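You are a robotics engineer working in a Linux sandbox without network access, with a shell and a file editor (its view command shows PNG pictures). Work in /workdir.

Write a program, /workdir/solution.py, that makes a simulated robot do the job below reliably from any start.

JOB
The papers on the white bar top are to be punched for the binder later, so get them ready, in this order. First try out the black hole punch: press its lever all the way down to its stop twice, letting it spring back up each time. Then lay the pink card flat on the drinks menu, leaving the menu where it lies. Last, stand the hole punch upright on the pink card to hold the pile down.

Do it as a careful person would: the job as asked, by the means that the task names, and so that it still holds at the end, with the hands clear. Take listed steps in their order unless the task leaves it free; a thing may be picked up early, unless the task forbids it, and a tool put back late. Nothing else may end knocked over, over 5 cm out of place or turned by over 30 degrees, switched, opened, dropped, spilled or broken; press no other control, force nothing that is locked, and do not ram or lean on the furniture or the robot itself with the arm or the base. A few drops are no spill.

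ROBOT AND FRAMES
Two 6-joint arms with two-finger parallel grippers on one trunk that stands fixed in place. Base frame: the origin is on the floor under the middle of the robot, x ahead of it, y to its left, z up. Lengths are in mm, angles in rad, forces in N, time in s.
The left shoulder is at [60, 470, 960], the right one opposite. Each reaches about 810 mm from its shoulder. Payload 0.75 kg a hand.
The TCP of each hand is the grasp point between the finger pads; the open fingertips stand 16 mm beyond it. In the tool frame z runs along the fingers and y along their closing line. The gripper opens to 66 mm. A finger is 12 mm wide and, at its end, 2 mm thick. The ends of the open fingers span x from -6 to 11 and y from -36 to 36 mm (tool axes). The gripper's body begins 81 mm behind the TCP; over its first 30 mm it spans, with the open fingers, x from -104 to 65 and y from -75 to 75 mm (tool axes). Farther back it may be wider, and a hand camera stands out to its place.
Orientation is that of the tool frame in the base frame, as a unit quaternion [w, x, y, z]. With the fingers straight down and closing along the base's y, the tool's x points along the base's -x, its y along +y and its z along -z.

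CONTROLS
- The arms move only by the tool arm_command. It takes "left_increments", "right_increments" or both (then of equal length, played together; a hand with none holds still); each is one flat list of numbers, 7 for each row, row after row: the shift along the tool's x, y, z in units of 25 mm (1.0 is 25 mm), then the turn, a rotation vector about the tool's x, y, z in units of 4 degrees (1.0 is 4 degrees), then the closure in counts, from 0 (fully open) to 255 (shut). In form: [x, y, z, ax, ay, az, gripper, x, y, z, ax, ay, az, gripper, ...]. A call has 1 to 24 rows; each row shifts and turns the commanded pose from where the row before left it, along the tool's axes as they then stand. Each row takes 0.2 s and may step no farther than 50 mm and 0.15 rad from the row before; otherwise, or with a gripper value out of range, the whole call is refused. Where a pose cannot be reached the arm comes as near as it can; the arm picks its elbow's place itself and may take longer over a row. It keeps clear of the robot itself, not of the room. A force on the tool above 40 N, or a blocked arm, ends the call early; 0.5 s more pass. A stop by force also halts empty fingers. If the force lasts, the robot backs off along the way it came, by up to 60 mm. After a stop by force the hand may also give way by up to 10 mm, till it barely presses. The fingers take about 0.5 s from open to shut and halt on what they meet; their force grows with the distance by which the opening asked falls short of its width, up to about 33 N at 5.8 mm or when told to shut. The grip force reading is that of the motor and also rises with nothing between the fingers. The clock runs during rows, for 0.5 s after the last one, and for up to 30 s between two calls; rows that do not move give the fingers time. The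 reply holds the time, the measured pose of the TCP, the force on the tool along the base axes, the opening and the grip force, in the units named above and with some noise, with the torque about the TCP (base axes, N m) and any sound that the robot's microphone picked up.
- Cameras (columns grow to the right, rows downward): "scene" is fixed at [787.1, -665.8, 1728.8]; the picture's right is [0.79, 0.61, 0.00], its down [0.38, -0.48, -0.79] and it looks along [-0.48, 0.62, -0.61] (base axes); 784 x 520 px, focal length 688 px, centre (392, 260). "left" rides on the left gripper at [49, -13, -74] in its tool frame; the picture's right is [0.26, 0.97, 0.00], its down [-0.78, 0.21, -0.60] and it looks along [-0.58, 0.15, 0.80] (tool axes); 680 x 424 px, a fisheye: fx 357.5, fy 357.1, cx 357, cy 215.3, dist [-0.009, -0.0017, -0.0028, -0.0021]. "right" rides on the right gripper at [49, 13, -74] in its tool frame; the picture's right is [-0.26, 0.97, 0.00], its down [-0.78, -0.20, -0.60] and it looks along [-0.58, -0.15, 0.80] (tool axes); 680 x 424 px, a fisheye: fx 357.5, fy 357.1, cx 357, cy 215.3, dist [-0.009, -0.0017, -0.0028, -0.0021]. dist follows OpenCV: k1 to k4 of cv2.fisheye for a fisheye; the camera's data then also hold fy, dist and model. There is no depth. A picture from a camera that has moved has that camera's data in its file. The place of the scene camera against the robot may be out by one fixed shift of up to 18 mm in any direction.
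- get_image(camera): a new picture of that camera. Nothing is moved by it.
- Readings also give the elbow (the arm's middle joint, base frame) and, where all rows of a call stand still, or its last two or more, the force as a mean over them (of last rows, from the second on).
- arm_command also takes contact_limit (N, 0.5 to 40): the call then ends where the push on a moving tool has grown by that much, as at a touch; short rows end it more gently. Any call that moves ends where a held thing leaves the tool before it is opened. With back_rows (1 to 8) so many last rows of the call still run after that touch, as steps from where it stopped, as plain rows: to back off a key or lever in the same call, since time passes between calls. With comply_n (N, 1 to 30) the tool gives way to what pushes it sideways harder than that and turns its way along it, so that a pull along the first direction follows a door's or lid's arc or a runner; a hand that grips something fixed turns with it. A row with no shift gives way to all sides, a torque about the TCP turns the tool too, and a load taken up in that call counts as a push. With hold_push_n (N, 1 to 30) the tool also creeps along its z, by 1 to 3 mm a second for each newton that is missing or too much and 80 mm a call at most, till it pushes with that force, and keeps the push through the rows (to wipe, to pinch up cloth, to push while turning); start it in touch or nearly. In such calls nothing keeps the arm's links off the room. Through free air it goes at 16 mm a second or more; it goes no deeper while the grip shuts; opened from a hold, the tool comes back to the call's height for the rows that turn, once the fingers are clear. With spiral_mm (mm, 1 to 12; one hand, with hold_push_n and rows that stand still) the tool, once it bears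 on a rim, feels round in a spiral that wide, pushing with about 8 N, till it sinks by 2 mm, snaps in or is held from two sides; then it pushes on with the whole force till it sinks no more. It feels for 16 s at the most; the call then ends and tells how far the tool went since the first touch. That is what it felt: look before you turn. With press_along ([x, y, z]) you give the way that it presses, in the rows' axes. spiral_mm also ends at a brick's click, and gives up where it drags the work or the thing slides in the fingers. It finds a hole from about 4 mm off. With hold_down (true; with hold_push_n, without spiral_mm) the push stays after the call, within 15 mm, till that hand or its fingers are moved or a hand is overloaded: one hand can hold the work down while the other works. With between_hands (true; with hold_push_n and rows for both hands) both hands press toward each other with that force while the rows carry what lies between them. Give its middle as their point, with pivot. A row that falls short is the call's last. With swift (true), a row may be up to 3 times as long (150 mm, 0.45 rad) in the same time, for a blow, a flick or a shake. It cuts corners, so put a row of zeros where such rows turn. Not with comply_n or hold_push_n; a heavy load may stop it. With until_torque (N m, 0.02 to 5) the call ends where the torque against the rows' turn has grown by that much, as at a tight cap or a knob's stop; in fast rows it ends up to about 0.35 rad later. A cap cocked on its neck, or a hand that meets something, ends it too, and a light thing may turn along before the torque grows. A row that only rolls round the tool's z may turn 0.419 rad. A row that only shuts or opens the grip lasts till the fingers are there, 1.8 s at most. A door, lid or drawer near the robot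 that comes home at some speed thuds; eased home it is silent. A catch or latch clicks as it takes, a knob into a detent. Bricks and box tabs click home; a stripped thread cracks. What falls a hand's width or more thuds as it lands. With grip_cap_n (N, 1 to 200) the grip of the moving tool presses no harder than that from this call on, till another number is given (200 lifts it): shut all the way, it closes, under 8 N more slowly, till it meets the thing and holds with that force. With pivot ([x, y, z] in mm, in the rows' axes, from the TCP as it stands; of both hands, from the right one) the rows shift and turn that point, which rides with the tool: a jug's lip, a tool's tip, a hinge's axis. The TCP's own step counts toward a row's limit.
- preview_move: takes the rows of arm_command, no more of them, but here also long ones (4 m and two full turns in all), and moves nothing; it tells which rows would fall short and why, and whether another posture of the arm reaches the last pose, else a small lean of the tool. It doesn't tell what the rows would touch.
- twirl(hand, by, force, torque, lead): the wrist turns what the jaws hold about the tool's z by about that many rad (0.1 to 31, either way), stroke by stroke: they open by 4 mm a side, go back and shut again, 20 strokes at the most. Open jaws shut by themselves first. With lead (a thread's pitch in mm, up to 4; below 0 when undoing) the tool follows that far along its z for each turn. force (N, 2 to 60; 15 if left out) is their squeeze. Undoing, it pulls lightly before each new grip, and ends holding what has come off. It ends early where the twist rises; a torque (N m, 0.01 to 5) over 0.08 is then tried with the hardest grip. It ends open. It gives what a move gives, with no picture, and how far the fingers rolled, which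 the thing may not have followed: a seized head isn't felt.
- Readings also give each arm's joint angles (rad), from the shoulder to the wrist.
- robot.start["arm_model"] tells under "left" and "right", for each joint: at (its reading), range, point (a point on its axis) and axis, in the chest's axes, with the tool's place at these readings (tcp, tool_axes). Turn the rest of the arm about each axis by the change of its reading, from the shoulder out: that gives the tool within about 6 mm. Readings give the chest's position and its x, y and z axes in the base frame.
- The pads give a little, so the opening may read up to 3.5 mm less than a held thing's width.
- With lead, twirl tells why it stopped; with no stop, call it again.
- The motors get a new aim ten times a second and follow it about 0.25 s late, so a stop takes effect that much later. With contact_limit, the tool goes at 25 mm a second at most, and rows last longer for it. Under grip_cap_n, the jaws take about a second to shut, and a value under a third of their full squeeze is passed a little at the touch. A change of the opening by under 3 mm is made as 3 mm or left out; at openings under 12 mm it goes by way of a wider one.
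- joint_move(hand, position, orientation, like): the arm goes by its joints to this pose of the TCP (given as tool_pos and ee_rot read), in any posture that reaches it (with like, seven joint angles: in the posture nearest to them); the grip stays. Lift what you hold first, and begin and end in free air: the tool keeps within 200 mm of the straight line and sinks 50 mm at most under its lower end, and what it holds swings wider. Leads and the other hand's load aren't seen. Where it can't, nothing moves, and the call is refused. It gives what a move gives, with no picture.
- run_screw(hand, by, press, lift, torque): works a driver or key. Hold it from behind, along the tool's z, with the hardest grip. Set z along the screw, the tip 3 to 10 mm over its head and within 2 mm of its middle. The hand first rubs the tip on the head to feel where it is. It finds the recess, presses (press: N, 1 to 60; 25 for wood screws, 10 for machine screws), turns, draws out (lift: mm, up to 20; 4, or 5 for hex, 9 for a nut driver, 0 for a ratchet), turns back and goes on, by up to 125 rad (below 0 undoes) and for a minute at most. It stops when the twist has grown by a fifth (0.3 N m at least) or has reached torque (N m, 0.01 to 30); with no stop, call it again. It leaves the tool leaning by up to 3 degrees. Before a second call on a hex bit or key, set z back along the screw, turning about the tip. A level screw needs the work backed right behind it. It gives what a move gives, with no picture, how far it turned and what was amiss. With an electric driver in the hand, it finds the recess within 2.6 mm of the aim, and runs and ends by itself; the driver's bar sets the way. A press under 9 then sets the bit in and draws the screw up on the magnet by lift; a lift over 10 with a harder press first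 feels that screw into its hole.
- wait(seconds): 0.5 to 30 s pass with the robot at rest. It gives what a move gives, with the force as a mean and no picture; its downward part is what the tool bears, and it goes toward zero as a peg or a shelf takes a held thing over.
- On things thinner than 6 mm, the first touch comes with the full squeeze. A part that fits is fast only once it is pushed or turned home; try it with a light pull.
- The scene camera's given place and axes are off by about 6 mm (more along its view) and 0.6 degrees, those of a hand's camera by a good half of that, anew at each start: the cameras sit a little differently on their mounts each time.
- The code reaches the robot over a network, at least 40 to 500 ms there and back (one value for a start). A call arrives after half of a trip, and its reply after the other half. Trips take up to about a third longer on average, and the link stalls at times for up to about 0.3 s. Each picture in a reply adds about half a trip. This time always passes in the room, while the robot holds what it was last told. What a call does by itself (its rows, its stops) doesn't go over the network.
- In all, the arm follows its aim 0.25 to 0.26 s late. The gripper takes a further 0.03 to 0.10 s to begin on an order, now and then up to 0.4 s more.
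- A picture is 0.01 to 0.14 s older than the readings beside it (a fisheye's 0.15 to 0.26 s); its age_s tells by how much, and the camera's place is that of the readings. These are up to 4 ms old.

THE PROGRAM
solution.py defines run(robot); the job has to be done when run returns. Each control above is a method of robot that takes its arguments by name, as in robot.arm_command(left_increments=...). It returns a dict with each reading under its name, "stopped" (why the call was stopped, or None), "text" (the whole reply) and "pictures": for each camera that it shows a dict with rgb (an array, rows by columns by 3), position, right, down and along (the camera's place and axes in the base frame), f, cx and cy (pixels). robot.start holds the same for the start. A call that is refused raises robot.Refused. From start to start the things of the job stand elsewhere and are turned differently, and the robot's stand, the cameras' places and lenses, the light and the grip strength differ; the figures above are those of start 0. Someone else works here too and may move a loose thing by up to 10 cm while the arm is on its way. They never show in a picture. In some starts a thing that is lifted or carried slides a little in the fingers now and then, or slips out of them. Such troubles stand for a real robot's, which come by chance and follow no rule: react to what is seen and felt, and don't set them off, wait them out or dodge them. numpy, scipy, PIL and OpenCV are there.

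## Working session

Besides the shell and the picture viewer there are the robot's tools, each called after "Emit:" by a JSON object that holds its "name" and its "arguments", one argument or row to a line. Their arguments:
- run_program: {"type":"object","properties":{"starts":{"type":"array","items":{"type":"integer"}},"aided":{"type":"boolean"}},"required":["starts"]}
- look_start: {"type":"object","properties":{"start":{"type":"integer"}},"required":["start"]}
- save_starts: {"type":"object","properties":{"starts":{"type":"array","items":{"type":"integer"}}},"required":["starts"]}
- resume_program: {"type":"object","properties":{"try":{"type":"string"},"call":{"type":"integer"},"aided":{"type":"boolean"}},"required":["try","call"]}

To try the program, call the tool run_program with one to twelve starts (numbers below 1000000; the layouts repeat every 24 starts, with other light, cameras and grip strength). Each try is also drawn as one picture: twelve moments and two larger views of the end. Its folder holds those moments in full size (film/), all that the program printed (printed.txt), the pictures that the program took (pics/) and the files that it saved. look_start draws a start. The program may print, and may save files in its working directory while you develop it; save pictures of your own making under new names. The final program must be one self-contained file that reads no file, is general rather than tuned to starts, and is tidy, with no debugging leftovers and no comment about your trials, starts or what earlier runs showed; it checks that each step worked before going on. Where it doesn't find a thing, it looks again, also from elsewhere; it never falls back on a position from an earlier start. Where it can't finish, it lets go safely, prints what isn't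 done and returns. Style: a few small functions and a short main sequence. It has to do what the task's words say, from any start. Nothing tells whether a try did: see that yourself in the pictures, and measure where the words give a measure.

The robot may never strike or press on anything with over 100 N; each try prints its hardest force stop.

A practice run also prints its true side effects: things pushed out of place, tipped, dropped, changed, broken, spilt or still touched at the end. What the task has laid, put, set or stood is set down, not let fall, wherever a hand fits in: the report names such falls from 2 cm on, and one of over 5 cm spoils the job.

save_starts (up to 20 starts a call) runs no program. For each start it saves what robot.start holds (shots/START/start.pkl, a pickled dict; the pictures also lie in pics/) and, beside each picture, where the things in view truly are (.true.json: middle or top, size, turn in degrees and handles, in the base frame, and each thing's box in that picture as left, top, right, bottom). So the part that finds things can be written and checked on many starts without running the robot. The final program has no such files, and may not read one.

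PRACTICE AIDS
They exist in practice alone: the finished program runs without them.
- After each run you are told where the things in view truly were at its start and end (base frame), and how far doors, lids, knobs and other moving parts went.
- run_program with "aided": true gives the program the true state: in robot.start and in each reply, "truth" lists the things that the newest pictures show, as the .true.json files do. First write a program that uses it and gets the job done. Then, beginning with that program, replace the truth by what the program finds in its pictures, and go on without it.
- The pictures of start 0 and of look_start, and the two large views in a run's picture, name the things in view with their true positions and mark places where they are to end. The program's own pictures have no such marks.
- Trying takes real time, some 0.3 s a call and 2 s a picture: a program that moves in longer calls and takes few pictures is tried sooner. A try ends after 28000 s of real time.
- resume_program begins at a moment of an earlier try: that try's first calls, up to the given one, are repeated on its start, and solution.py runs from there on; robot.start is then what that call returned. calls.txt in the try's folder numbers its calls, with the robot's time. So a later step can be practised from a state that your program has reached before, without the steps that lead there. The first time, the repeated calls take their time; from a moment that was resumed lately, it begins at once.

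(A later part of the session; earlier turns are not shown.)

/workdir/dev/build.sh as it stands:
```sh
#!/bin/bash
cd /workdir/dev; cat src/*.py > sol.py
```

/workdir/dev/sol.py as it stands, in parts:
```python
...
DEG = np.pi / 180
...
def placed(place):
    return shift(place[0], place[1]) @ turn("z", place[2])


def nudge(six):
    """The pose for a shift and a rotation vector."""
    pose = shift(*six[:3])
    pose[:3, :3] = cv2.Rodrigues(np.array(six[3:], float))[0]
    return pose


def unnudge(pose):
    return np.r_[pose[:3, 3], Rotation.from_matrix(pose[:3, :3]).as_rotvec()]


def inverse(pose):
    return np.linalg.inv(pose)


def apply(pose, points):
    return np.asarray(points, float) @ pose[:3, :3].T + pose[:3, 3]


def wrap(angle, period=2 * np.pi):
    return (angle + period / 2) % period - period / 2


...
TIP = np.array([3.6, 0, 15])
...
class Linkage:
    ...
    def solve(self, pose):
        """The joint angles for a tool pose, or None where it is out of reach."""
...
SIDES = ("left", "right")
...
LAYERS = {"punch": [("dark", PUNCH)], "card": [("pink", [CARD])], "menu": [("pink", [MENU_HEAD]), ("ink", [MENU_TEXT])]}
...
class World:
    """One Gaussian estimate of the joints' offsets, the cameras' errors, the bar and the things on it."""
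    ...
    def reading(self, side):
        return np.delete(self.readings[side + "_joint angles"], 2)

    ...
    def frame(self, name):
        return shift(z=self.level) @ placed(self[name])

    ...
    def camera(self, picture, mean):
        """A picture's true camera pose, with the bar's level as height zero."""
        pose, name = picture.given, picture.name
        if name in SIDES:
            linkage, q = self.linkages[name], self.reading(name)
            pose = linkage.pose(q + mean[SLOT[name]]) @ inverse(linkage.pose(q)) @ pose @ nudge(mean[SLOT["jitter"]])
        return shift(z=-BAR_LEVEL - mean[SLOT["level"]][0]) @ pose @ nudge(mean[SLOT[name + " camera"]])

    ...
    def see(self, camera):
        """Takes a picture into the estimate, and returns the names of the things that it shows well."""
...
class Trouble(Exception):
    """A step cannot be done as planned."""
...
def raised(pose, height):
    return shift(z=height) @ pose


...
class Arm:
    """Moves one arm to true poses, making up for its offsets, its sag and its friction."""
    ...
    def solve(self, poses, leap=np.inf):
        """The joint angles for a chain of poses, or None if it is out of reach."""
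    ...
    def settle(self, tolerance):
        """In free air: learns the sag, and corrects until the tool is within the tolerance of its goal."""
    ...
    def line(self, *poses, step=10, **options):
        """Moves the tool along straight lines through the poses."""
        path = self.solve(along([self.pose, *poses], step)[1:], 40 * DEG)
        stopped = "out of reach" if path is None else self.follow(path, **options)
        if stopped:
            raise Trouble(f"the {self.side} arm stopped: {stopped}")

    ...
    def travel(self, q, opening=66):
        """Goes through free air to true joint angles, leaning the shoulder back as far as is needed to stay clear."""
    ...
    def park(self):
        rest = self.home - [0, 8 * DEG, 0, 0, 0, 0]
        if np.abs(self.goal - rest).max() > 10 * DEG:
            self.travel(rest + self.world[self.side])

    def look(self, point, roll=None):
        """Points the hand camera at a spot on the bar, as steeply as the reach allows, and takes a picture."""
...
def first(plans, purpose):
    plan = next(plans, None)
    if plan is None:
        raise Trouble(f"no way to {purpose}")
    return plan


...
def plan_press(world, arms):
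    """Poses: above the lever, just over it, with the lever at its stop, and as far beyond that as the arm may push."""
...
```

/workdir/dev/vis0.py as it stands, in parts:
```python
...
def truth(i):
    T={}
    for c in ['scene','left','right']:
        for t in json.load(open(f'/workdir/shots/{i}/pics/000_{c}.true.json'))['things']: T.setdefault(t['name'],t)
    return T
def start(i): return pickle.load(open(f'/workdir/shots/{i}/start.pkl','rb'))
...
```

```bash
cd /workdir/dev; cat devhooks.py e3.py t_plan.py replay.py vis0.py mont.py; ls ../runs ../runs/*; python3 -c "
import json
print(json.dumps(json.load(open('/workdir/shots/0/pics/000_scene.true.json')),indent=0)[:2500])"
```

```text
# ---- development hooks
import pickle,time as _time,traceback
np.set_printoptions(suppress=True,linewidth=220,precision=1)
NAMES={'punch':'hole punch','card':'booking card','menu':'laminated drinks menu'}
class Spy:
    def __init__(s,r): s.r=r;s.start=r.start;s.Refused=r.Refused;s.log=[];s.truth={t['name']:t for t in r.start.get('truth',[])};s.n=0
    def __getattr__(s,n):
        def f(**k):
            out=getattr(s.r,n)(**k);s.n+=1;s.log.append((n,k,out))
            s.truth.update({t['name']:t for t in out.get('truth',[])})
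            if out.get('stopped'): print('   !! stopped',s.n,out['stopped'])
            return out
        return f
def report(w,tag):
    T=w.robot.truth;o=[]
    for n in NAMES:
        if NAMES[n] in T and n in w.found:
            t=T[NAMES[n]];e=w[n]-[*t['centre'][:2],t['yaw']*DEG];e[2]=wrap(e[2],np.pi if n=='card' else 2*np.pi)/DEG;o.append(f'{n} err {e}')
    print(f'[{w.robot.n}]',tag,*o,'bar',w['bar'][[0,2]]/[1,DEG],'level',round(w.level,1))
def status(a,tag=''):
    w=a.world;r=w.readings;h=a.side
    print(f'[{w.robot.n}] t={r["time_s"]}',tag,h,'goal',a.pose[:3,3],'miss',(w.tool(h)-a.pose)[:3,3],'dq',(w.reading(h)-a.goal)/DEG,'sag',a.sag/DEG,'q',(w.joints(h)/DEG).round(),'F',r[h+'_ft_force'],'w',r[h+'_width'],r[h+'_grasp_force'])
_see=World.see
def see(w,camera,data=None):
    Q={};f=World.fit
    def fit(*a):
        r=f(w,*a);Q.update({k:v for k,v in getattr(w,'quality',{}).items() if k not in Q});return r
    w.fit=fit;w.quality={}
    r=_see(w,camera,data);del w.fit;report(w,f'see {camera} {sorted(r)} {Q}');return r
World.see=see
def wrap_run(body):
    def run(robot):
        spy=Spy(robot)
        try: body(spy)
        except Exception: traceback.print_exc(file=__import__('sys').stdout)
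        finally: pickle.dump((robot.start,spy.log),open('log.pkl','wb'))
    return run
def body(robot):
    w=World(robot);L=Arm(w,'left')
    w.see('scene',robot.start['pictures']['scene'])
    t=robot.truth['hole punch'];P=np.array([*t['centre'][:2],t['yaw']*DEG])
    if 'punch' not in w.found: w.expect('punch',P,[20,20,.05]);w.found.add('punch')
    for tg,roll in (('menu',-140),('menu',-60),('punch',30),('menu',70),('menu',150)):
        L.look(w[tg],roll*DEG);status(L,'look')
    F=w.frame(P)
    for az,dip,roll,d,z in [(0,35,0,170,60),(0,25,0,150,70),(-25,35,0,170,55),(20,25,0,160,35),(0,0,90,150,45),(0,5,-90,150,60)]:
        T=aimed(az*DEG,dip*DEG,roll*DEG);look=T[:3,:3]@L.mount[:3,2]
        if roll: T=aimed(az*DEG-np.arctan2(look[1],look[0])*0.7,dip*DEG,roll*DEG)
        T[:3,3]=[P[0]-(d+60)*np.cos(az*DEG),P[1]-(d+60)*np.sin(az*DEG),w.level+z]-T[:3,:3]@L.mount[:3,3]
        q=L.linkage.solve(T)
        if q is None or L.clearance(q)<15: print('skip',az,dip,roll,None if q is None else L.clearance(q));continue
        L.travel(q,tolerance=2);status(L,'side');robot.get_image(camera='left')
    L.park();status(L)
    for o in (40,20,0):
        L.follow([L.goal+w['left']]*4,opening=o);status(L,f'open {o}');robot.get_image(camera='left')
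run=wrap_run(body)
import sys,time
from sol import *
from replay import *
from vis0 import start,truth
np.set_printoptions(suppress=True,linewidth=200,precision=0)
def make(i,rng=None):
    s=start(i);T=truth(i);w=World(types.SimpleNamespace(start=s))
    for n in NAMES: w.mean[SLOT[n]]=place(T,n);w.found.add(n)
    w.mean[SLOT['bar']]=[380 if i%24 in (18,21) else 331,0,0]
    return w,[Arm(w,h) for h in SIDES]
def att(p): return f'az{np.arctan2(p[1,2],p[0,2])/DEG:.0f} dip{-np.arcsin(p[2,2])/DEG:.0f}'
def simulate(w,arms):
    o=[]
    try:
        a,P=first(plan_press(w,arms),'press');o.append(f'press {a.side[0]} {att(P[1])}')
        for short in (14,0):
            a,P=first(plan_slide(w,arms,short),'slide');d=(P[-1]-P[1])[:2,3];w.mean[SLOT['card'][:2]]+=d
            if short: o.append(f'slide {a.side[0]} {att(P[1])} {d} n{len(P)-2}')
        a,P=first(plan_pinch(w,arms,w['card']),'pinch');hold=inverse(P[1])@w.frame('card');o.append(f'pinch {a.side[0]} {att(P[1])} lift {att(P[2])}')
        a,P=first(plan_lay(w,a,P[2],hold),'lay');o.append(f'lay {att(P[2])}')
        far=apply(hold,CARD)[:,2].max();ang=-np.arcsin(P[1][2,2]);C=P[1]@shift(z=far)@turn('x',-ang*np.sign(P[1][2,1]))@shift(z=-far)@hold
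        w.mean[SLOT['card']]=[C[0,3],C[1,3],np.arctan2(C[1,0],C[0,0])];o[-1]+=f' {(inverse(w.frame("menu"))@C)[:2,3]} yaw{wrap(w["card"][2]-w["menu"][2],np.pi)/DEG:.0f}'
        for k in range(7):
            pl=next(plan_lift(w,arms,w['punch']),None)
            if pl: break
            a,P,e=first(plan_nudge(w,arms),'nudge');o.append(f'nudge {a.side[0]} {(e-w["punch"])/[1,1,DEG]}');w.mean[SLOT['punch']]=e
        a,P=pl;o.append(f'lift {a.side[0]} {att(P[1])} sw{wrap(np.arctan2(P[1][1,2],P[1][0,2])-w["punch"][2]-np.pi/2)/DEG:.0f}')
        a,P=first(plan_stand(w,a,P[2],inverse(P[1])@w.frame('punch')),'stand');o.append(f'stand {att(P[1])}')
    except (Trouble,TypeError) as e: o.append('FAIL '+str(e))
    return o
if __name__=='__main__':
    for i in (map(int,sys.argv[1:]) if sys.argv[1:] else range(24)):
        t=time.time();print(i,' | '.join(simulate(*make(i))),round(time.time()-t,1),flush=True)
import pickle,types,numpy as np
NAMES={'punch':'hole punch','card':'booking card','menu':'laminated drinks menu'}
def shots(run):
    """yields (camera,data,readings,truth dict)"""
    import os
    p=f'/workdir/runs/{run}'
    out=[]
    if os.path.exists(p+'/log.pkl'):
        s,log=pickle.load(open(p+'/log.pkl','rb'))[:2];T={t['name']:t for t in s.get('truth',[])};rd=s
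        for c in ('scene',): out.append((c,s['pictures'][c],s,dict(T)))
        for n,k,r in log:
            T.update({t['name']:t for t in r.get('truth',[])})
            if n=='get_image': out.append((k['camera'],r['pictures'][k['camera']],rd,dict(T)))
            elif 'left_joint angles' in r: rd=r
    else:
        from vis0 import truth
        s,rec=pickle.load(open(p+'/rec.pkl','rb'));T=truth(int(run.split('start')[1]))
        out.append(('scene',s['pictures']['scene'],s,T))
        for r in rec: out.append((r['hand'],r['pictures'][r['hand']],r['state'],T))
    return s,out
def place(T,n):
    t=T[NAMES[n]];return np.array([*t['centre'][:2],np.radians(t['yaw'])])
import numpy as np, cv2, pickle, json
from scipy.optimize import least_squares
from kin import *
class Cam:
    def __init__(s,pic):
        s.rgb=pic['rgb'];s.p=np.array(pic['position'],float)
        s.R=Rot.from_matrix(np.column_stack([pic['right'],pic['down'],pic['along']])).as_matrix()
        s.f=np.array([pic['f'],pic.get('fy',pic['f'])]);s.c=np.array([pic['cx'],pic['cy']])-0.5
        s.k=pic.get('dist')
    def warp(s,t): k=s.k;t2=t*t;return t*(1+t2*(k[0]+t2*(k[1]+t2*(k[2]+t2*k[3]))))
    def project(s,P,p=None,R=None):
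        v=(P-(s.p if p is None else p))@(s.R if R is None else R)
        if s.k is None: return v[...,:2]/np.maximum(v[...,2:],1e-3)*s.f+s.c
        r=np.maximum(np.hypot(v[...,0],v[...,1]),1e-9)
        return v[...,:2]*(s.warp(np.minimum(np.arctan2(r,v[...,2]),1.5))/r)[...,None]*s.f+s.c
    def rays(s,uv):
        m=(uv-s.c)/s.f
        if s.k is None: return np.concatenate([m,np.ones_like(m[...,:1])],-1)
        r=np.maximum(np.linalg.norm(m,axis=-1,keepdims=True),1e-9);t=r.copy()
        for _ in range(6): t+=r-s.warp(t)
        return np.concatenate([m/r*np.sin(t),np.cos(t)],-1)
def hit(p,R,rays,z):
    d=rays@R.T;return p[:2]+d[...,:2]*((z-p[2])/np.minimum(d[...,2],-0.05))[...,None]
def pinkness(rgb):
    f=cv2.GaussianBlur(rgb.astype(np.float32),(0,0),0.8)+8
    return np.log(f[...,0]/f[...,1]),np.log(f[...,2]/f[...,1])
def truth(i):
    T={}
    for c in ['scene','left','right']:
        for t in json.load(open(f'/workdir/shots/{i}/pics/000_{c}.true.json'))['things']: T.setdefault(t['name'],t)
    return T
def start(i): return pickle.load(open(f'/workdir/shots/{i}/start.pkl','rb'))
def ortho(cam,x0=250,x1=850,y0=-650,y1=550,z=1035,res=2):
    X,Y=np.meshgrid(np.arange(x0,x1,res),np.arange(y0,y1,res),indexing='ij')
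    uv=cam.project(np.stack([X,Y,np.full(X.shape,z)],-1).astype(float)).astype(np.float32)
    return cv2.remap(cam.rgb,uv[...,0],uv[...,1],cv2.INTER_LINEAR)
import sys,cv2,numpy as np
def montage(paths,out,cols=3,scale=0.66,labels=None):
    ims=[]
    for k,p in enumerate(paths):
        im=cv2.imread(p) if isinstance(p,str) else p
        im=cv2.resize(im,None,fx=scale,fy=scale,interpolation=cv2.INTER_AREA if scale<1 else cv2.INTER_CUBIC)
        cv2.putText(im,str(labels[k] if labels else k),(5,18),0,0.6,(0,255,255),2)
        ims.append(im)
    h=max(i.shape[0] for i in ims);w=max(i.shape[1] for i in ims)
    rows=(len(ims)+cols-1)//cols
    M=np.zeros((rows*h,cols*w,3),np.uint8)
    for k,i in enumerate(ims):
        M[k//cols*h:k//cols*h+i.shape[0],k%cols*w:k%cols*w+i.shape[1]]=i
    cv2.imwrite(out,M)
if __name__=='__main__':
    montage(sys.argv[4:],sys.argv[1],int(sys.argv[2]),float(sys.argv[3]),[p.split('/')[-1] for p in sys.argv[4:]])
../runs:
003_start0
004_start17
004_start6
005_start11
005_start8

../runs/003_start0:
calls.txt
film
film.png
pics
printed.txt
rec.pkl
solution.py

../runs/004_start17:
calls.txt
film
film.png
pics
printed.txt
rec.pkl
solution.py

../runs/004_start6:
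calls.txt
film
film.png
pics
printed.txt
rec.pkl
solution.py

../runs/005_start11:
calls.txt
film
film.png
log.pkl
pics
printed.txt
solution.py

../runs/005_start8:
calls.txt
film
film.png
log.pkl
pics
printed.txt
solution.py
{
"time_s": 0.0,
"things": [
{
"name": "hole punch lever",
"centre": [
518.0,
134.0,
1093.0
],
"handles": [
[
496.0,
148.0,
1107.0
]
],
"moves": "turns",
"axis": [
-0.53,
-0.85,
0.0
],
"pivot": [
551.0,
113.0,
1069.0
],
"now": -0.0,
"shut_open": [
0.0,
16.0
],
"box": [
537,
240,
622,
301
]
},
{
"name": "booking card",
"centre": [
457.0,
-283.0,
1036.0
],
"size": [
127.0,
76.0,
2.0
],
"yaw": -68.0,
"tilt": 0,
"foot_top_z": [
1035.0,
1037.0
],
"box": [
323,
405,
414,
504
]
},
{
"name": "laminated drinks menu",
"centre": [
512.0,
-102.0,
1036.0
],
"size": [
140.0,
210.0,
1.0
],
"yaw": 89.0,
"tilt": 0,
"foot_top_z": [
1035.0,
1036.0
],
"box": [
395,
323,
584,
460
]
},
{
"name": "hole punch",
"centre": [
527.0,
128.0,
1054.0
],
"size": [
115.0,
105.0,
38.0
],
"yaw": -122.0,
"tilt": 0,
"foot_top_z": [
1035.0,
1073.0
],
"box": [
528,
276,
627,
329
]
},
{
"name": "tall glass",
"centre": [
735.0,
-510.0,
1110.0
],
"size": [
64.0,
62.0,
150.0
],
"yaw": 180.0,
"tilt": 0,
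"foot_top_z": [
1035.0,
1185.0
]
}
]
}
```

View /workdir/start0/pics/000_scene.png

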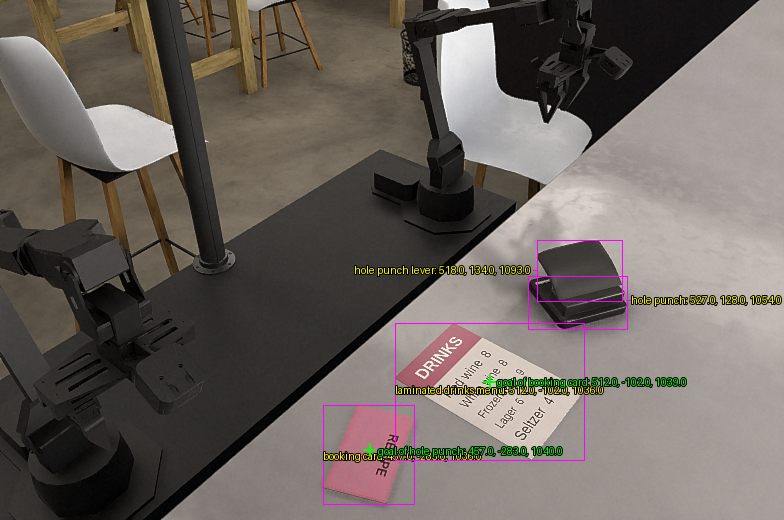

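```bash
cd /workdir/dev; cat > devhooks.py <<'EOF'

# ---- development hooks
import pickle,time as _time,traceback,sys as _sys
np.set_printoptions(suppress=True,linewidth=220,precision=1)
NAMES={'punch':'hole punch','card':'booking card','menu':'laminated drinks menu'}
class Spy:
    def __init__(s,r): s.r=r;s.start=r.start;s.Refused=r.Refused;s.log=[];s.truth={t['name']:t for t in r.start.get('truth',[])};s.n=0;s.t=r.start['time_s'];s.states=[]
    def __getattr__(s,n):
        def f(**k):
            out=getattr(s.r,n)(**k);s.n+=1;s.log.append((n,k,out));s.t=out.get('time_s',s.t)
            s.truth.update({t['name']:t for t in out.get('truth',[])})
            if out.get('stopped'): print('   !! stopped',s.n,out['stopped'],'|',out['text'][:200].replace('\n',' '))
            for key in out:
                if 'sound' in key and out[key]: print('   ~~ sound',s.n,out[key])
            return out
        return f
def report(w,tag):
    T=w.robot.truth;o=[]
    for n in NAMES:
        if NAMES[n] in T and n in w.found:
            t=T[NAMES[n]];e=w[n]-[*t['centre'][:2],t['yaw']*DEG];e[2]=wrap(e[2],np.pi if n=='card' else 2*np.pi)/DEG;o.append(f'{n} err {e}')
        elif n in w.found: o.append(f'{n} {w[n]/[1,1,DEG]}')
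    print(f'[{w.robot.n}] t={w.robot.t:.0f}',tag,*o,'bar',w['bar'][[0,2]]/[1,DEG],'lev',round(w.level,1))
def status(a,tag=''):
    w=a.world;r=w.readings;h=a.side
    print(f'[{w.robot.n}] t={r["time_s"]:.0f}',tag,h[0],'tip',a.tip-[0,0,w.level],'miss',a.tip-apply(a.pose,TIP),'dq',(w.reading(h)-a.goal)/DEG,'F',r[h+'_ft_force'],'w',r[h+'_width'],r[h+'_grasp_force'])
_see=World.see
def _see2(w,camera,*a,**k):
    w.robot.states.append((w.robot.n,camera,w.mean.copy(),w.cov.copy(),set(w.found)))
    r=_see(w,camera,*a,**k);report(w,f'see {camera[0]} {"".join(x[0] for x in sorted(r))}');return r
World.see=_see2
def _traced(name):
    f=getattr(Arm,name)
    def g(a,*p,**k):
        try: return f(a,*p,**k)
        finally: status(a,'  '+name)
    setattr(Arm,name,g)
for _n in ('line','grip','travel'): _traced(_n)
def wrap_run(body):
    def run(robot):
        spy=Spy(robot)
        try: body(spy)
        except Exception: traceback.print_exc(file=_sys.stdout)
        finally: pickle.dump((robot.start,spy.log,spy.states),open('log.pkl','wb'))
    return run
EOF
cat > src/70_steps.py <<'EOF'


# ------------------------------------------------------------------------------------------- steps

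def survey(world, arms):
    """Finds the things, and has each hand look at them from several sides, which calibrates it."""
    world.see("scene")
    for arm, own, way in zip(arms, ("punch", "card"), (1, -1)):
        for y in way * np.array([400, 200, 0]):
            if not set(LAYERS) <= world.found:
                arm.look([world["bar"][0] + 180, y], 0)
        for name, roll in (("menu", -130), (own, -50), (own, 40), ("menu", 120)):
            if name in world.found:
                arm.look(world[name], way * roll * DEG)
        arm.park()
    missing = {*LAYERS, "edge"} - world.found
    if missing:
        raise Trouble("cannot find the " + " or the ".join(sorted(missing)))


def apart(place, other):
    """How far the corners of a thing lie from those of the same thing at another place."""
    return np.hypot(*(place - other)[:2]) + 70 * abs(wrap(place[2] - other[2]))


def approach(world, arms, name, planner, opening):
    """Brings a hand to the first pose of a plan for a thing, and plans anew if the thing has been moved meanwhile."""
    for _ in range(5):
        place = world[name]
        arm, poses = first(planner(), f"get at the {name}")
        for other in arms:
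            if other is not arm:
                other.park()
        arm.travel(arm.linkage.solve(poses[0]), opening)
        arm.settle(2)
        seen = world.see(arm.side) | world.see("scene")
        if name in seen and apart(world[name], place) < 10:
            return arm, [placed(world[name]) @ inverse(placed(place)) @ pose for pose in poses]
    raise Trouble(f"the {name} is not where it was seen")
EOF
cat > e4.py <<'EOF'
def body(robot):
    w=World(robot);arms=[Arm(w,h) for h in SIDES]
    survey(w,arms)
    arm,(hover,over,down,beyond)=approach(w,arms,'punch',lambda: plan_press(w,arms),0)
    def lever(tag):
        robot.get_image(camera=arm.side);t=robot.truth['hole punch lever'];p=robot.truth['hole punch']
        print('     ',tag,'lever',t['now'],'tip in punch',apply(inverse(w.frame('punch')),arm.tip),'punch',p['centre'],p['yaw'],p['tilt'])
    arm.line(over);arm.settle(1.5);lever('over')
    try:
        for k in range(1,5):
            arm.line(over@nudge(unnudge(inverse(over)@down)*k/4));lever(k)
        for k in range(1,8):
            arm.line(raised(down,-5*k));lever(f'+{5*k}')
    except Trouble as e: print(e);lever('stop')
    arm.line(over);lever('up');arm.line(hover);w.see(arm.side);w.see('scene')
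    arm.park()
run=wrap_run(body)
EOF
./build.sh; cat sol.py devhooks.py e4.py > ../solution.py; python3 -c "import ast;ast.parse(open('/workdir/solution.py').read())"
```

```text
(no output)
```

Emit:
{"name": "run_program", "arguments": {
  "starts": [0,3],
  "aided": true
}}

```text
start 0: the program ran to its end; ended at 100 s after 62 calls; force stops 0; side effects: none; picture: runs/006_start0/film.png
truly, at the start (base frame, mm): hole punch lever middle [518.0, 134.0, 1093.0], turned to -0.0 degrees (shut 0.0, open 16.0); booking card middle [457.0, -283.0, 1036.0], turned -68.0 degrees; laminated drinks menu middle [512.0, -102.0, 1036.0], turned 89.0 degrees; hole punch middle [527.0, 128.0, 1054.0], turned -122.0 degrees; tall glass middle [735.0, -510.0, 1110.0], turned 180.0 degrees
truly, at the end (base frame, mm): hole punch lever middle [532.0, 181.0, 1093.0], turned to -0.0 degrees (shut 0.0, open 16.0); booking card middle [457.0, -283.0, 1036.0], turned -68.0 degrees; laminated drinks menu middle [512.0, -102.0, 1036.0], turned 89.0 degrees; hole punch middle [542.0, 176.0, 1054.0], turned -114.0 degrees
truly, parts that move: hole punch lever turns from 0 (shut) to 16 (open) degrees: -0 at the start, -0 to 15.8 on the way, -0 at the end
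l tip [494.  151.7  68.1] miss [-0.3  0.7 16.4] dq [ 0.  -1.2 -0.7 -0.2 -0.1  0.2] F [16.0, -10.8, 13.0] w 0.0 25.7
      4 lever 5.2 tip in punch [ -0.4 -41.3  68.1] punch [541.0, 177.0, 1054.0] -114.0 0
[43] t=83   line l tip [493.5 152.   65.8] miss [-0.7  1.  19.1] dq [ 0.  -1.4 -0.9 -0.2  0.1  0.2] F [14.1, -10.9, 15.0] w 0.0 25.9
      +5 lever 6.2 tip in punch [ -0.5 -41.8  65.8] punch [541.0, 177.0, 1054.0] -114.0 0
[45] t=84   line l tip [493.  152.4  64.6] miss [-1.3  1.4 23. ] dq [ 0.  -1.7 -1.  -0.2  0.2  0.2] F [11.9, -8.3, 15.7] w 0.0 26.1
      +10 lever 7.2 tip in punch [ -0.5 -42.5  64.6] punch [541.0, 177.0, 1054.0] -114.0 0
[47] t=85   line l tip [491.8 151.9  62.6] miss [-2.4  0.9 25.9] dq [ 0.1 -2.1 -0.9 -0.1  0.1  0.2] F [9.9, -7.7, 17.7] w 0.0 25.6
      +15 lever 8.6 tip in punch [  0.5 -43.2  62.6] punch [541.0, 177.0, 1054.0] -114.0 0
[49] t=87   line l tip [491.7 152.   60.9] miss [-2.6  1.  29.2] dq [ 0.1 -2.3 -1.1 -0.1  0.2  0.2] F [8.4, -7.1, 18.8] w 0.0 25.5
      +20 lever 10.1 tip in punch [  0.5 -43.3  60.9] punch [541.0, 177.0, 1054.0] -114.0 0
[51] t=88   line l tip [491.7 152.   60.3] miss [-2.6  1.  33.6] dq [ 0.1 -2.7 -1.2 -0.1  0.2  0.2] F [7.0, -6.0, 20.4] w 0.0 25.8
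      +25 lever 11.6 tip in punch [  0.5 -43.4  60.3] punch [541.0, 177.0, 1054.0] -114.0 0
[53] t=89   line l tip [491.4 152.2  57.6] miss [-2.9  1.2 35.9] dq [ 0.1 -3.  -1.1 -0.1  0.1  0.2] F [5.4, -5.6, 20.6] w 0.0 26.0
      +30 lever 13.6 tip in punch [  0.5 -43.7  57.6] punch [541.0, 177.0, 1054.0] -114.0 0
[55] t=90   line l tip [491.  152.   54.1] miss [-3.2  1.  37.5] dq [ 0.1 -3.3 -0.8 -0.  -0.2  0.2] F [4.3, -4.0, 22.9] w 0.0 25.6
      +35 lever 15.8 tip in punch [  0.9 -43.9  54.1] punch [541.0, 177.0, 1054.0] -114.0 0
[57] t=92   line l tip [499.7 148.9  81. ] miss [-1.   1.9  2.8] dq [-0.  -0.4  0.2 -0.2  0.1 -0. ] F [-17.1, 11.9, -11.6] w 0.0 26.1
      up lever -0.0 tip in punch [ -1.1 -34.9  81. ] punch [542.0, 176.0, 1054.0] -114.0 0
[59] t=95   line l tip [500.  148.3 133.7] miss [-0.8  1.3  3.5] dq [-0.  -0.3 -0.1 -0.1  0.1 -0.1] F [-19.1, 15.1, -18.0] w 0.0 26.0
[60] t=95 see l mp punch err [-0.4  1.4  1.1] card err [4.3 3.  0.4] menu err [4.  2.5 0.6] bar [334.9   0.4] lev 1037.6
[61] t=95 see s cemp punch err [0.5 1.5 0.7] card err [4.3 2.9 0.5] menu err [3.7 2.4 0.7] bar [334.4   0.4] lev 1037.4
[62] t=100   travel l tip [262.3 470.2 143.1] miss [-6.  -1.4  5.6] dq [ 0.  -1.6  0.   0.4  0.  -0.2] F [10.5, -1.7, 12.4] w 65.9 0.0

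start 3: the program ran to its end; ended at 90 s after 60 calls; force stops 0; side effects: none; picture: runs/006_start3/film.png
truly, at the start (base frame, mm): hole punch lever middle [491.0, 318.0, 1093.0], turned to -0.0 degrees (shut 0.0, open 16.0); booking card middle [471.0, -188.0, 1036.0], turned 20.0 degrees; laminated drinks menu middle [445.0, 48.0, 1036.0], turned 66.0 degrees; hole punch middle [501.0, 314.0, 1054.0], turned -112.0 degrees; tall glass middle [690.0, -322.0, 1110.0], turned 180.0 degrees
truly, at the end (base frame, mm): hole punch lever middle [493.0, 317.0, 1093.0], turned to -0.0 degrees (shut 0.0, open 16.0); booking card middle [471.0, -188.0, 1036.0], turned 20.0 degrees; laminated drinks menu middle [445.0, 48.0, 1036.0], turned 66.0 degrees; hole punch middle [503.0, 314.0, 1054.0], turned -112.0 degrees
truly, parts that move: hole punch lever turns from 0 (shut) to 16 (open) degrees: -0 at the start, -0 to 16 on the way, -0 at the end
57.7 330.5  64.9] miss [ 0.8 -0.4 13.3] dq [-0.  -0.9 -1.   0.1 -0.1 -0.2] F [11.9, -6.0, 13.5] w 0.0 24.5
      4 lever 8.0 tip in punch [  0.1 -39.8  64.9] punch [501.0, 314.0, 1054.0] -112.0 0
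[41] t=74   line l tip [456.9 331.6  61.5] miss [-0.   0.7 14.9] dq [-0.2 -1.2 -0.8  0.1 -0.  -0.2] F [10.5, -5.3, 15.3] w 0.0 24.4
      +5 lever 9.8 tip in punch [ -0.7 -41.   61.5] punch [501.0, 314.0, 1054.0] -112.0 0
[43] t=75   line l tip [456.2 331.9  59.2] miss [-0.7  1.  17.7] dq [-0.2 -1.6 -0.9  0.1  0.  -0.3] F [9.9, -4.8, 16.7] w 0.0 23.7
      +10 lever 11.7 tip in punch [ -0.7 -41.7  59.2] punch [501.0, 314.0, 1054.0] -112.0 0
[45] t=76   line l tip [455.7 332.1  57.1] miss [-1.2  1.2 20.5] dq [-0.2 -2.  -0.9  0.1  0.  -0.3] F [6.2, -3.4, 17.1] w 0.0 23.7
      +15 lever 13.9 tip in punch [ -0.6 -42.2  57.1] punch [501.0, 314.0, 1054.0] -112.0 0
[47] t=78   line l tip [454.7 332.4  53.4] miss [-2.2  1.5 21.9] dq [-0.2 -2.2 -0.8  0.1  0.2 -0.3] F [4.0, -4.8, 20.3] w 0.0 24.2
      +20 lever 15.8 tip in punch [ -0.6 -43.3  53.4] punch [501.0, 314.0, 1054.0] -112.0 0
[49] t=79   line l tip [455.3 332.2  53.4] miss [-1.7  1.3 26.9] dq [-0.2 -2.6 -1.1  0.1  0.  -0.3] F [1.8, -2.2, 23.3] w 0.0 23.9
      +25 lever 16.0 tip in punch [ -0.6 -42.7  53.4] punch [501.0, 314.0, 1054.0] -112.0 0
[51] t=80   line l tip [455.  332.3  53.7] miss [-1.9  1.4 32.2] dq [-0.2 -3.3 -1.1  0.1 -0.2 -0.3] F [1.0, -2.3, 29.0] w 0.0 24.5
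      +30 lever 16.0 tip in punch [ -0.6 -42.9  53.7] punch [501.0, 314.0, 1054.0] -112.0 0
[53] t=81   line l tip [455.4 332.1  53.3] miss [-1.5  1.2 36.8] dq [-0.2 -3.5 -1.6  0.1  0.1 -0.2] F [-3.1, 0.4, 33.4] w 0.0 24.0
      +35 lever 16.0 tip in punch [ -0.6 -42.5  53.3] punch [501.0, 314.0, 1054.0] -112.0 0
[55] t=84   line l tip [464.2 326.5  76.4] miss [ 0.2 -1.6 -1.7] dq [ 0.3  0.2  0.  -0.3 -0.1  0.5] F [-12.5, 5.6, -9.4] w 0.0 24.3
      up lever -0.0 tip in punch [  1.5 -32.3  76.4] punch [503.0, 314.0, 1054.0] -112.0 0
[57] t=86   line l tip [462.5 327.2 129. ] miss [-1.6 -0.9 -1. ] dq [ 0.2 -0.4  0.7 -0.  -0.4 -0.1] F [-14.4, 4.0, -13.5] w 0.0 24.1
[58] t=86 see l mp punch err [-9.7  2.5  1. ] card err [-1.6  5.2  1.1] menu err [-3.7  3.5  1.2] bar [328.    0.7] lev 1039.2
[59] t=86 see s cemp punch err [-9.8  2.   0.9] card err [-2.2  4.9  1.1] menu err [-4.3  3.3  1.2] bar [327.3   0.6] lev 1039.3
[60] t=90   travel l tip [255.2 474.  136.5] miss [-3.7  0.4  3.4] dq [-0.1 -1.   0.   0.   0.  -0.5] F [9.6, -0.8, 9.5] w 66.0 0.1
```

```bash
cd /workdir; grep -v "travel" runs/006_start0/printed.txt | cut -c1-210 | head -34; echo; grep -v travel runs/006_start3/printed.txt | cut -c1-210 | head -24
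```

```text
[1] t=0 see s cemp punch err [-7.8  6.5 -0.9] card err [-9.   9.6 -0.1] menu err [-8.1  8.1  0.1] bar [323.4  -0.2] lev 1035.2
[4] t=9 see l celm punch err [-0.3 -0.3 -0.9] card err [-2.   2.7 -0. ] menu err [-0.7  1.2  0.2] bar [331.3  -0.3] lev 1035.3
[6] t=13 see l  punch err [-0.3 -0.3 -0.9] card err [-2.   2.7 -0. ] menu err [-0.7  1.2  0.2] bar [331.3  -0.3] lev 1035.3
[8] t=18 see l p punch err [-1.2 -1.1 -0.7] card err [-2.4  1.2  0. ] menu err [-1.2 -0.1  0.2] bar [330.6  -0.2] lev 1035.0
[10] t=23 see l m punch err [-0.4 -1.9 -0.5] card err [-1.1 -0.3  0. ] menu err [-0.2 -1.4  0.2] bar [331.7  -0.1] lev 1035.6
[15] t=40 see r cemr punch err [4.1 2.6 0.1] card err [7.  3.1 0.5] menu err [6.4 2.6 0.7] bar [337.1   0.4] lev 1036.1
[17] t=43 see r ce punch err [3.4 2.2 0.1] card err [6.  2.5 0.4] menu err [5.7 2.  0.6] bar [336.5   0.4] lev 1036.6
[19] t=48 see r cm punch err [3.3 1.7 0.1] card err [5.9 2.  0.4] menu err [5.5 1.6 0.7] bar [336.5   0.4] lev 1036.6
[22] t=55 see r em punch err [3.2 2.  0.1] card err [5.7 2.2 0.4] menu err [5.4 1.8 0.7] bar [336.4   0.4] lev 1037.1
[29] t=72 see l mp punch err [1.9 1.6 0.2] card err [4.8 2.7 0.4] menu err [4.5 2.3 0.6] bar [335.5   0.4] lev 1037.4
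[30] t=72 see s cemp punch err [1.8 1.6 0.2] card err [4.7 2.7 0.4] menu err [4.3 2.2 0.7] bar [335.1   0.4] lev 1037.4
[31] t=75   line l tip [502.1 146.7  77. ] miss [ 1.3 -0.3 -1.2] dq [-0.   0.2 -0.1 -0.1 -0.1  0.2] F [19.8, -14.7, 11.6] w 0.0 25.3
      over lever -0.0 tip in punch [  0.4 -33.6  78.1] punch [541.0, 177.0, 1054.0] -114.0 0
[35] t=78   line l tip [499.5 148.5  74.3] miss [0.4 0.6 2.8] dq [-0.   0.  -0.5 -0.1  0.4  0.2] F [18.9, -13.1, 10.2] w 0.0 25.4
      1 lever -0.0 tip in punch [ -0.7 -34.9  74.3] punch [541.0, 177.0, 1054.0] -114.0 0
[37] t=80   line l tip [497.1 149.   72.6] miss [-0.4 -0.   7.6] dq [ 0.1 -0.4 -0.6 -0.1  0.2  0.2] F [17.5, -13.4, 12.1] w 0.0 25.9
      2 lever 0.2 tip in punch [  0.2 -37.2  72.6] punch [541.0, 177.0, 1054.0] -114.0 0
[39] t=81   line l tip [495.8 150.4  70.8] miss [-0.1  0.4 12.5] dq [ 0.  -0.8 -0.7 -0.2 -0.   0.3] F [17.5, -11.9, 12.8] w 0.0 26.4
      3 lever 2.5 tip in punch [ -0.3 -39.   70.8] punch [541.0, 177.0, 1054.0] -114.0 0
[41] t=82   line l tip [494.  151.7  68.1] miss [-0.3  0.7 16.4] dq [ 0.  -1.2 -0.7 -0.2 -0.1  0.2] F [16.0, -10.8, 13.0] w 0.0 25.7
      4 lever 5.2 tip in punch [ -0.4 -41.3  68.1] punch [541.0, 177.0, 1054.0] -114.0 0
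[43] t=83   line l tip [493.5 152.   65.8] miss [-0.7  1.  19.1] dq [ 0.  -1.4 -0.9 -0.2  0.1  0.2] F [14.1, -10.9, 15.0] w 0.0 25.9
      +5 lever 6.2 tip in punch [ -0.5 -41.8  65.8] punch [541.0, 177.0, 1054.0] -114.0 0
[45] t=84   line l tip [493.  152.4  64.6] miss [-1.3  1.4 23. ] dq [ 0.  -1.7 -1.  -0.2  0.2  0.2] F [11.9, -8.3, 15.7] w 0.0 26.1
      +10 lever 7.2 tip in punch [ -0.5 -42.5  64.6] punch [541.0, 177.0, 1054.0] -114.0 0
[47] t=85   line l tip [491.8 151.9  62.6] miss [-2.4  0.9 25.9] dq [ 0.1 -2.1 -0.9 -0.1  0.1  0.2] F [9.9, -7.7, 17.7] w 0.0 25.6
      +15 lever 8.6 tip in punch [  0.5 -43.2  62.6] punch [541.0, 177.0, 1054.0] -114.0 0
[49] t=87   line l tip [491.7 152.   60.9] miss [-2.6  1.  29.2] dq [ 0.1 -2.3 -1.1 -0.1  0.2  0.2] F [8.4, -7.1, 18.8] w 0.0 25.5
      +20 lever 10.1 tip in punch [  0.5 -43.3  60.9] punch [541.0, 177.0, 1054.0] -114.0 0
[51] t=88   line l tip [491.7 152.   60.3] miss [-2.6  1.  33.6] dq [ 0.1 -2.7 -1.2 -0.1  0.2  0.2] F [7.0, -6.0, 20.4] w 0.0 25.8
      +25 lever 11.6 tip in punch [  0.5 -43.4  60.3] punch [541.0, 177.0, 1054.0] -114.0 0
[53] t=89   line l tip [491.4 152.2  57.6] miss [-2.9  1.2 35.9] dq [ 0.1 -3.  -1.1 -0.1  0.1  0.2] F [5.4, -5.6, 20.6] w 0.0 26.0
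      +30 lever 13.6 tip in punch [  0.5 -43.7  57.6] punch [541.0, 177.0, 1054.0] -114.0 0
[55] t=90   line l tip [491.  152.   54.1] miss [-3.2  1.  37.5] dq [ 0.1 -3.3 -0.8 -0.  -0.2  0.2] F [4.3, -4.0, 22.9] w 0.0 25.6

[1] t=0 see s cemp punch err [ 1.9 -8.6 -0.5] card err [-1.8 -4.8  0.3] menu err [ 0.  -6.1  0.3] bar [330.7  -0.5] lev 1035.4
[4] t=7 see l lm punch err [-0.6 -8.8 -0.4] card err [-3.2 -4.9  0.4] menu err [-1.9 -6.4  0.4] bar [328.9  -0.4] lev 1035.5
[6] t=11 see l p punch err [-3.3 -9.4 -0.2] card err [-5.3 -6.7  0.4] menu err [-4.2 -7.9  0.4] bar [326.6  -0.3] lev 1035.8
[8] t=14 see l p punch err [-2.6 -8.1 -0.1] card err [-4.4 -5.5  0.4] menu err [-3.4 -6.6  0.4] bar [327.4  -0.3] lev 1035.7
[10] t=21 see l m punch err [-6.  -7.1  0.1] card err [-6.4 -4.9  0.5] menu err [-6.  -6.   0.4] bar [324.9  -0.1] lev 1036.5
[14] t=35 see r cmr punch err [-3.  -0.3  0.6] card err [1.  0.9 0.8] menu err [-0.4 -0.1  0.9] bar [330.9   0.4] lev 1037.3
[16] t=38 see r ce punch err [-3.3  0.4  0.6] card err [0.4 2.2 0.7] menu err [-0.5  0.9  0.9] bar [331.    0.4] lev 1037.6
[18] t=42 see r c punch err [-3.3  0.7  0.6] card err [0.7 2.5 0.8] menu err [-0.3  1.2  0.9] bar [331.2   0.4] lev 1037.7
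[21] t=49 see r mp punch err [-3.1  1.8  0.7] card err [1.2 3.9 0.9] menu err [0.1 2.4 1. ] bar [331.7   0.5] lev 1038.2
[28] t=64 see l mp punch err [-6.   2.9  0.9] card err [-0.1  5.2  1. ] menu err [-1.9  3.6  1.2] bar [329.8   0.7] lev 1038.7
[29] t=64 see s cemp punch err [-6.2  2.2  0.8] card err [-0.8  4.8  1. ] menu err [-2.6  3.2  1.1] bar [329.1   0.6] lev 1038.7
[30] t=67   line l tip [463.5 326.8  78.7] miss [-0.5 -1.3  0.6] dq [ 0.2 -0.  -0.1  0.1  0.   0.1] F [15.9, -7.1, 8.7] w 0.0 24.1
      over lever -0.0 tip in punch [  0.6 -33.5  78.3] punch [501.0, 314.0, 1054.0] -112.0 0
[33] t=69   line l tip [462.2 329.1  74.5] miss [-0.   0.3  3.1] dq [-0.1 -0.3 -0.2  0.1 -0.  -0. ] F [15.7, -7.2, 10.0] w 0.0 24.7
      1 lever -0.0 tip in punch [ -0.2 -35.   74.5] punch [501.0, 314.0, 1054.0] -112.0 0
[35] t=70   line l tip [460.7 329.6  71.2] miss [0.2 0.1 6.4] dq [-0.1 -0.4 -0.5  0.1  0.1 -0.1] F [14.8, -6.0, 11.4] w 0.0 24.0
      2 lever 2.4 tip in punch [ -0.2 -36.7  71.2] punch [501.0, 314.0, 1054.0] -112.0 0
[37] t=72   line l tip [459.1 330.2  67.5] miss [ 0.4 -0.   9.3] dq [-0.  -0.6 -0.8  0.1  0.1 -0.1] F [14.0, -6.7, 11.8] w 0.0 24.0
      3 lever 5.1 tip in punch [ -0.1 -38.3  67.5] punch [501.0, 314.0, 1054.0] -112.0 0
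[39] t=73   line l tip [457.7 330.5  64.9] miss [ 0.8 -0.4 13.3] dq [-0.  -0.9 -1.   0.1 -0.1 -0.2] F [11.9, -6.0, 13.5] w 0.0 24.5
      4 lever 8.0 tip in punch [  0.1 -39.8  64.9] punch [501.0, 314.0, 1054.0] -112.0 0
[41] t=74   line l tip [456.9 331.6  61.5] miss [-0.   0.7 14.9] dq [-0.2 -1.2 -0.8  0.1 -0.  -0.2] F [10.5, -5.3, 15.3] w 0.0 24.4
      +5 lever 9.8 tip in punch [ -0.7 -41.   61.5] punch [501.0, 314.0, 1054.0] -112.0 0
[43] t=75   line l tip [456.2 331.9  59.2] miss [-0.7  1.  17.7] dq [-0.2 -1.6 -0.9  0.1  0.  -0.3] F [9.9, -4.8, 16.7] w 0.0 23.7
```

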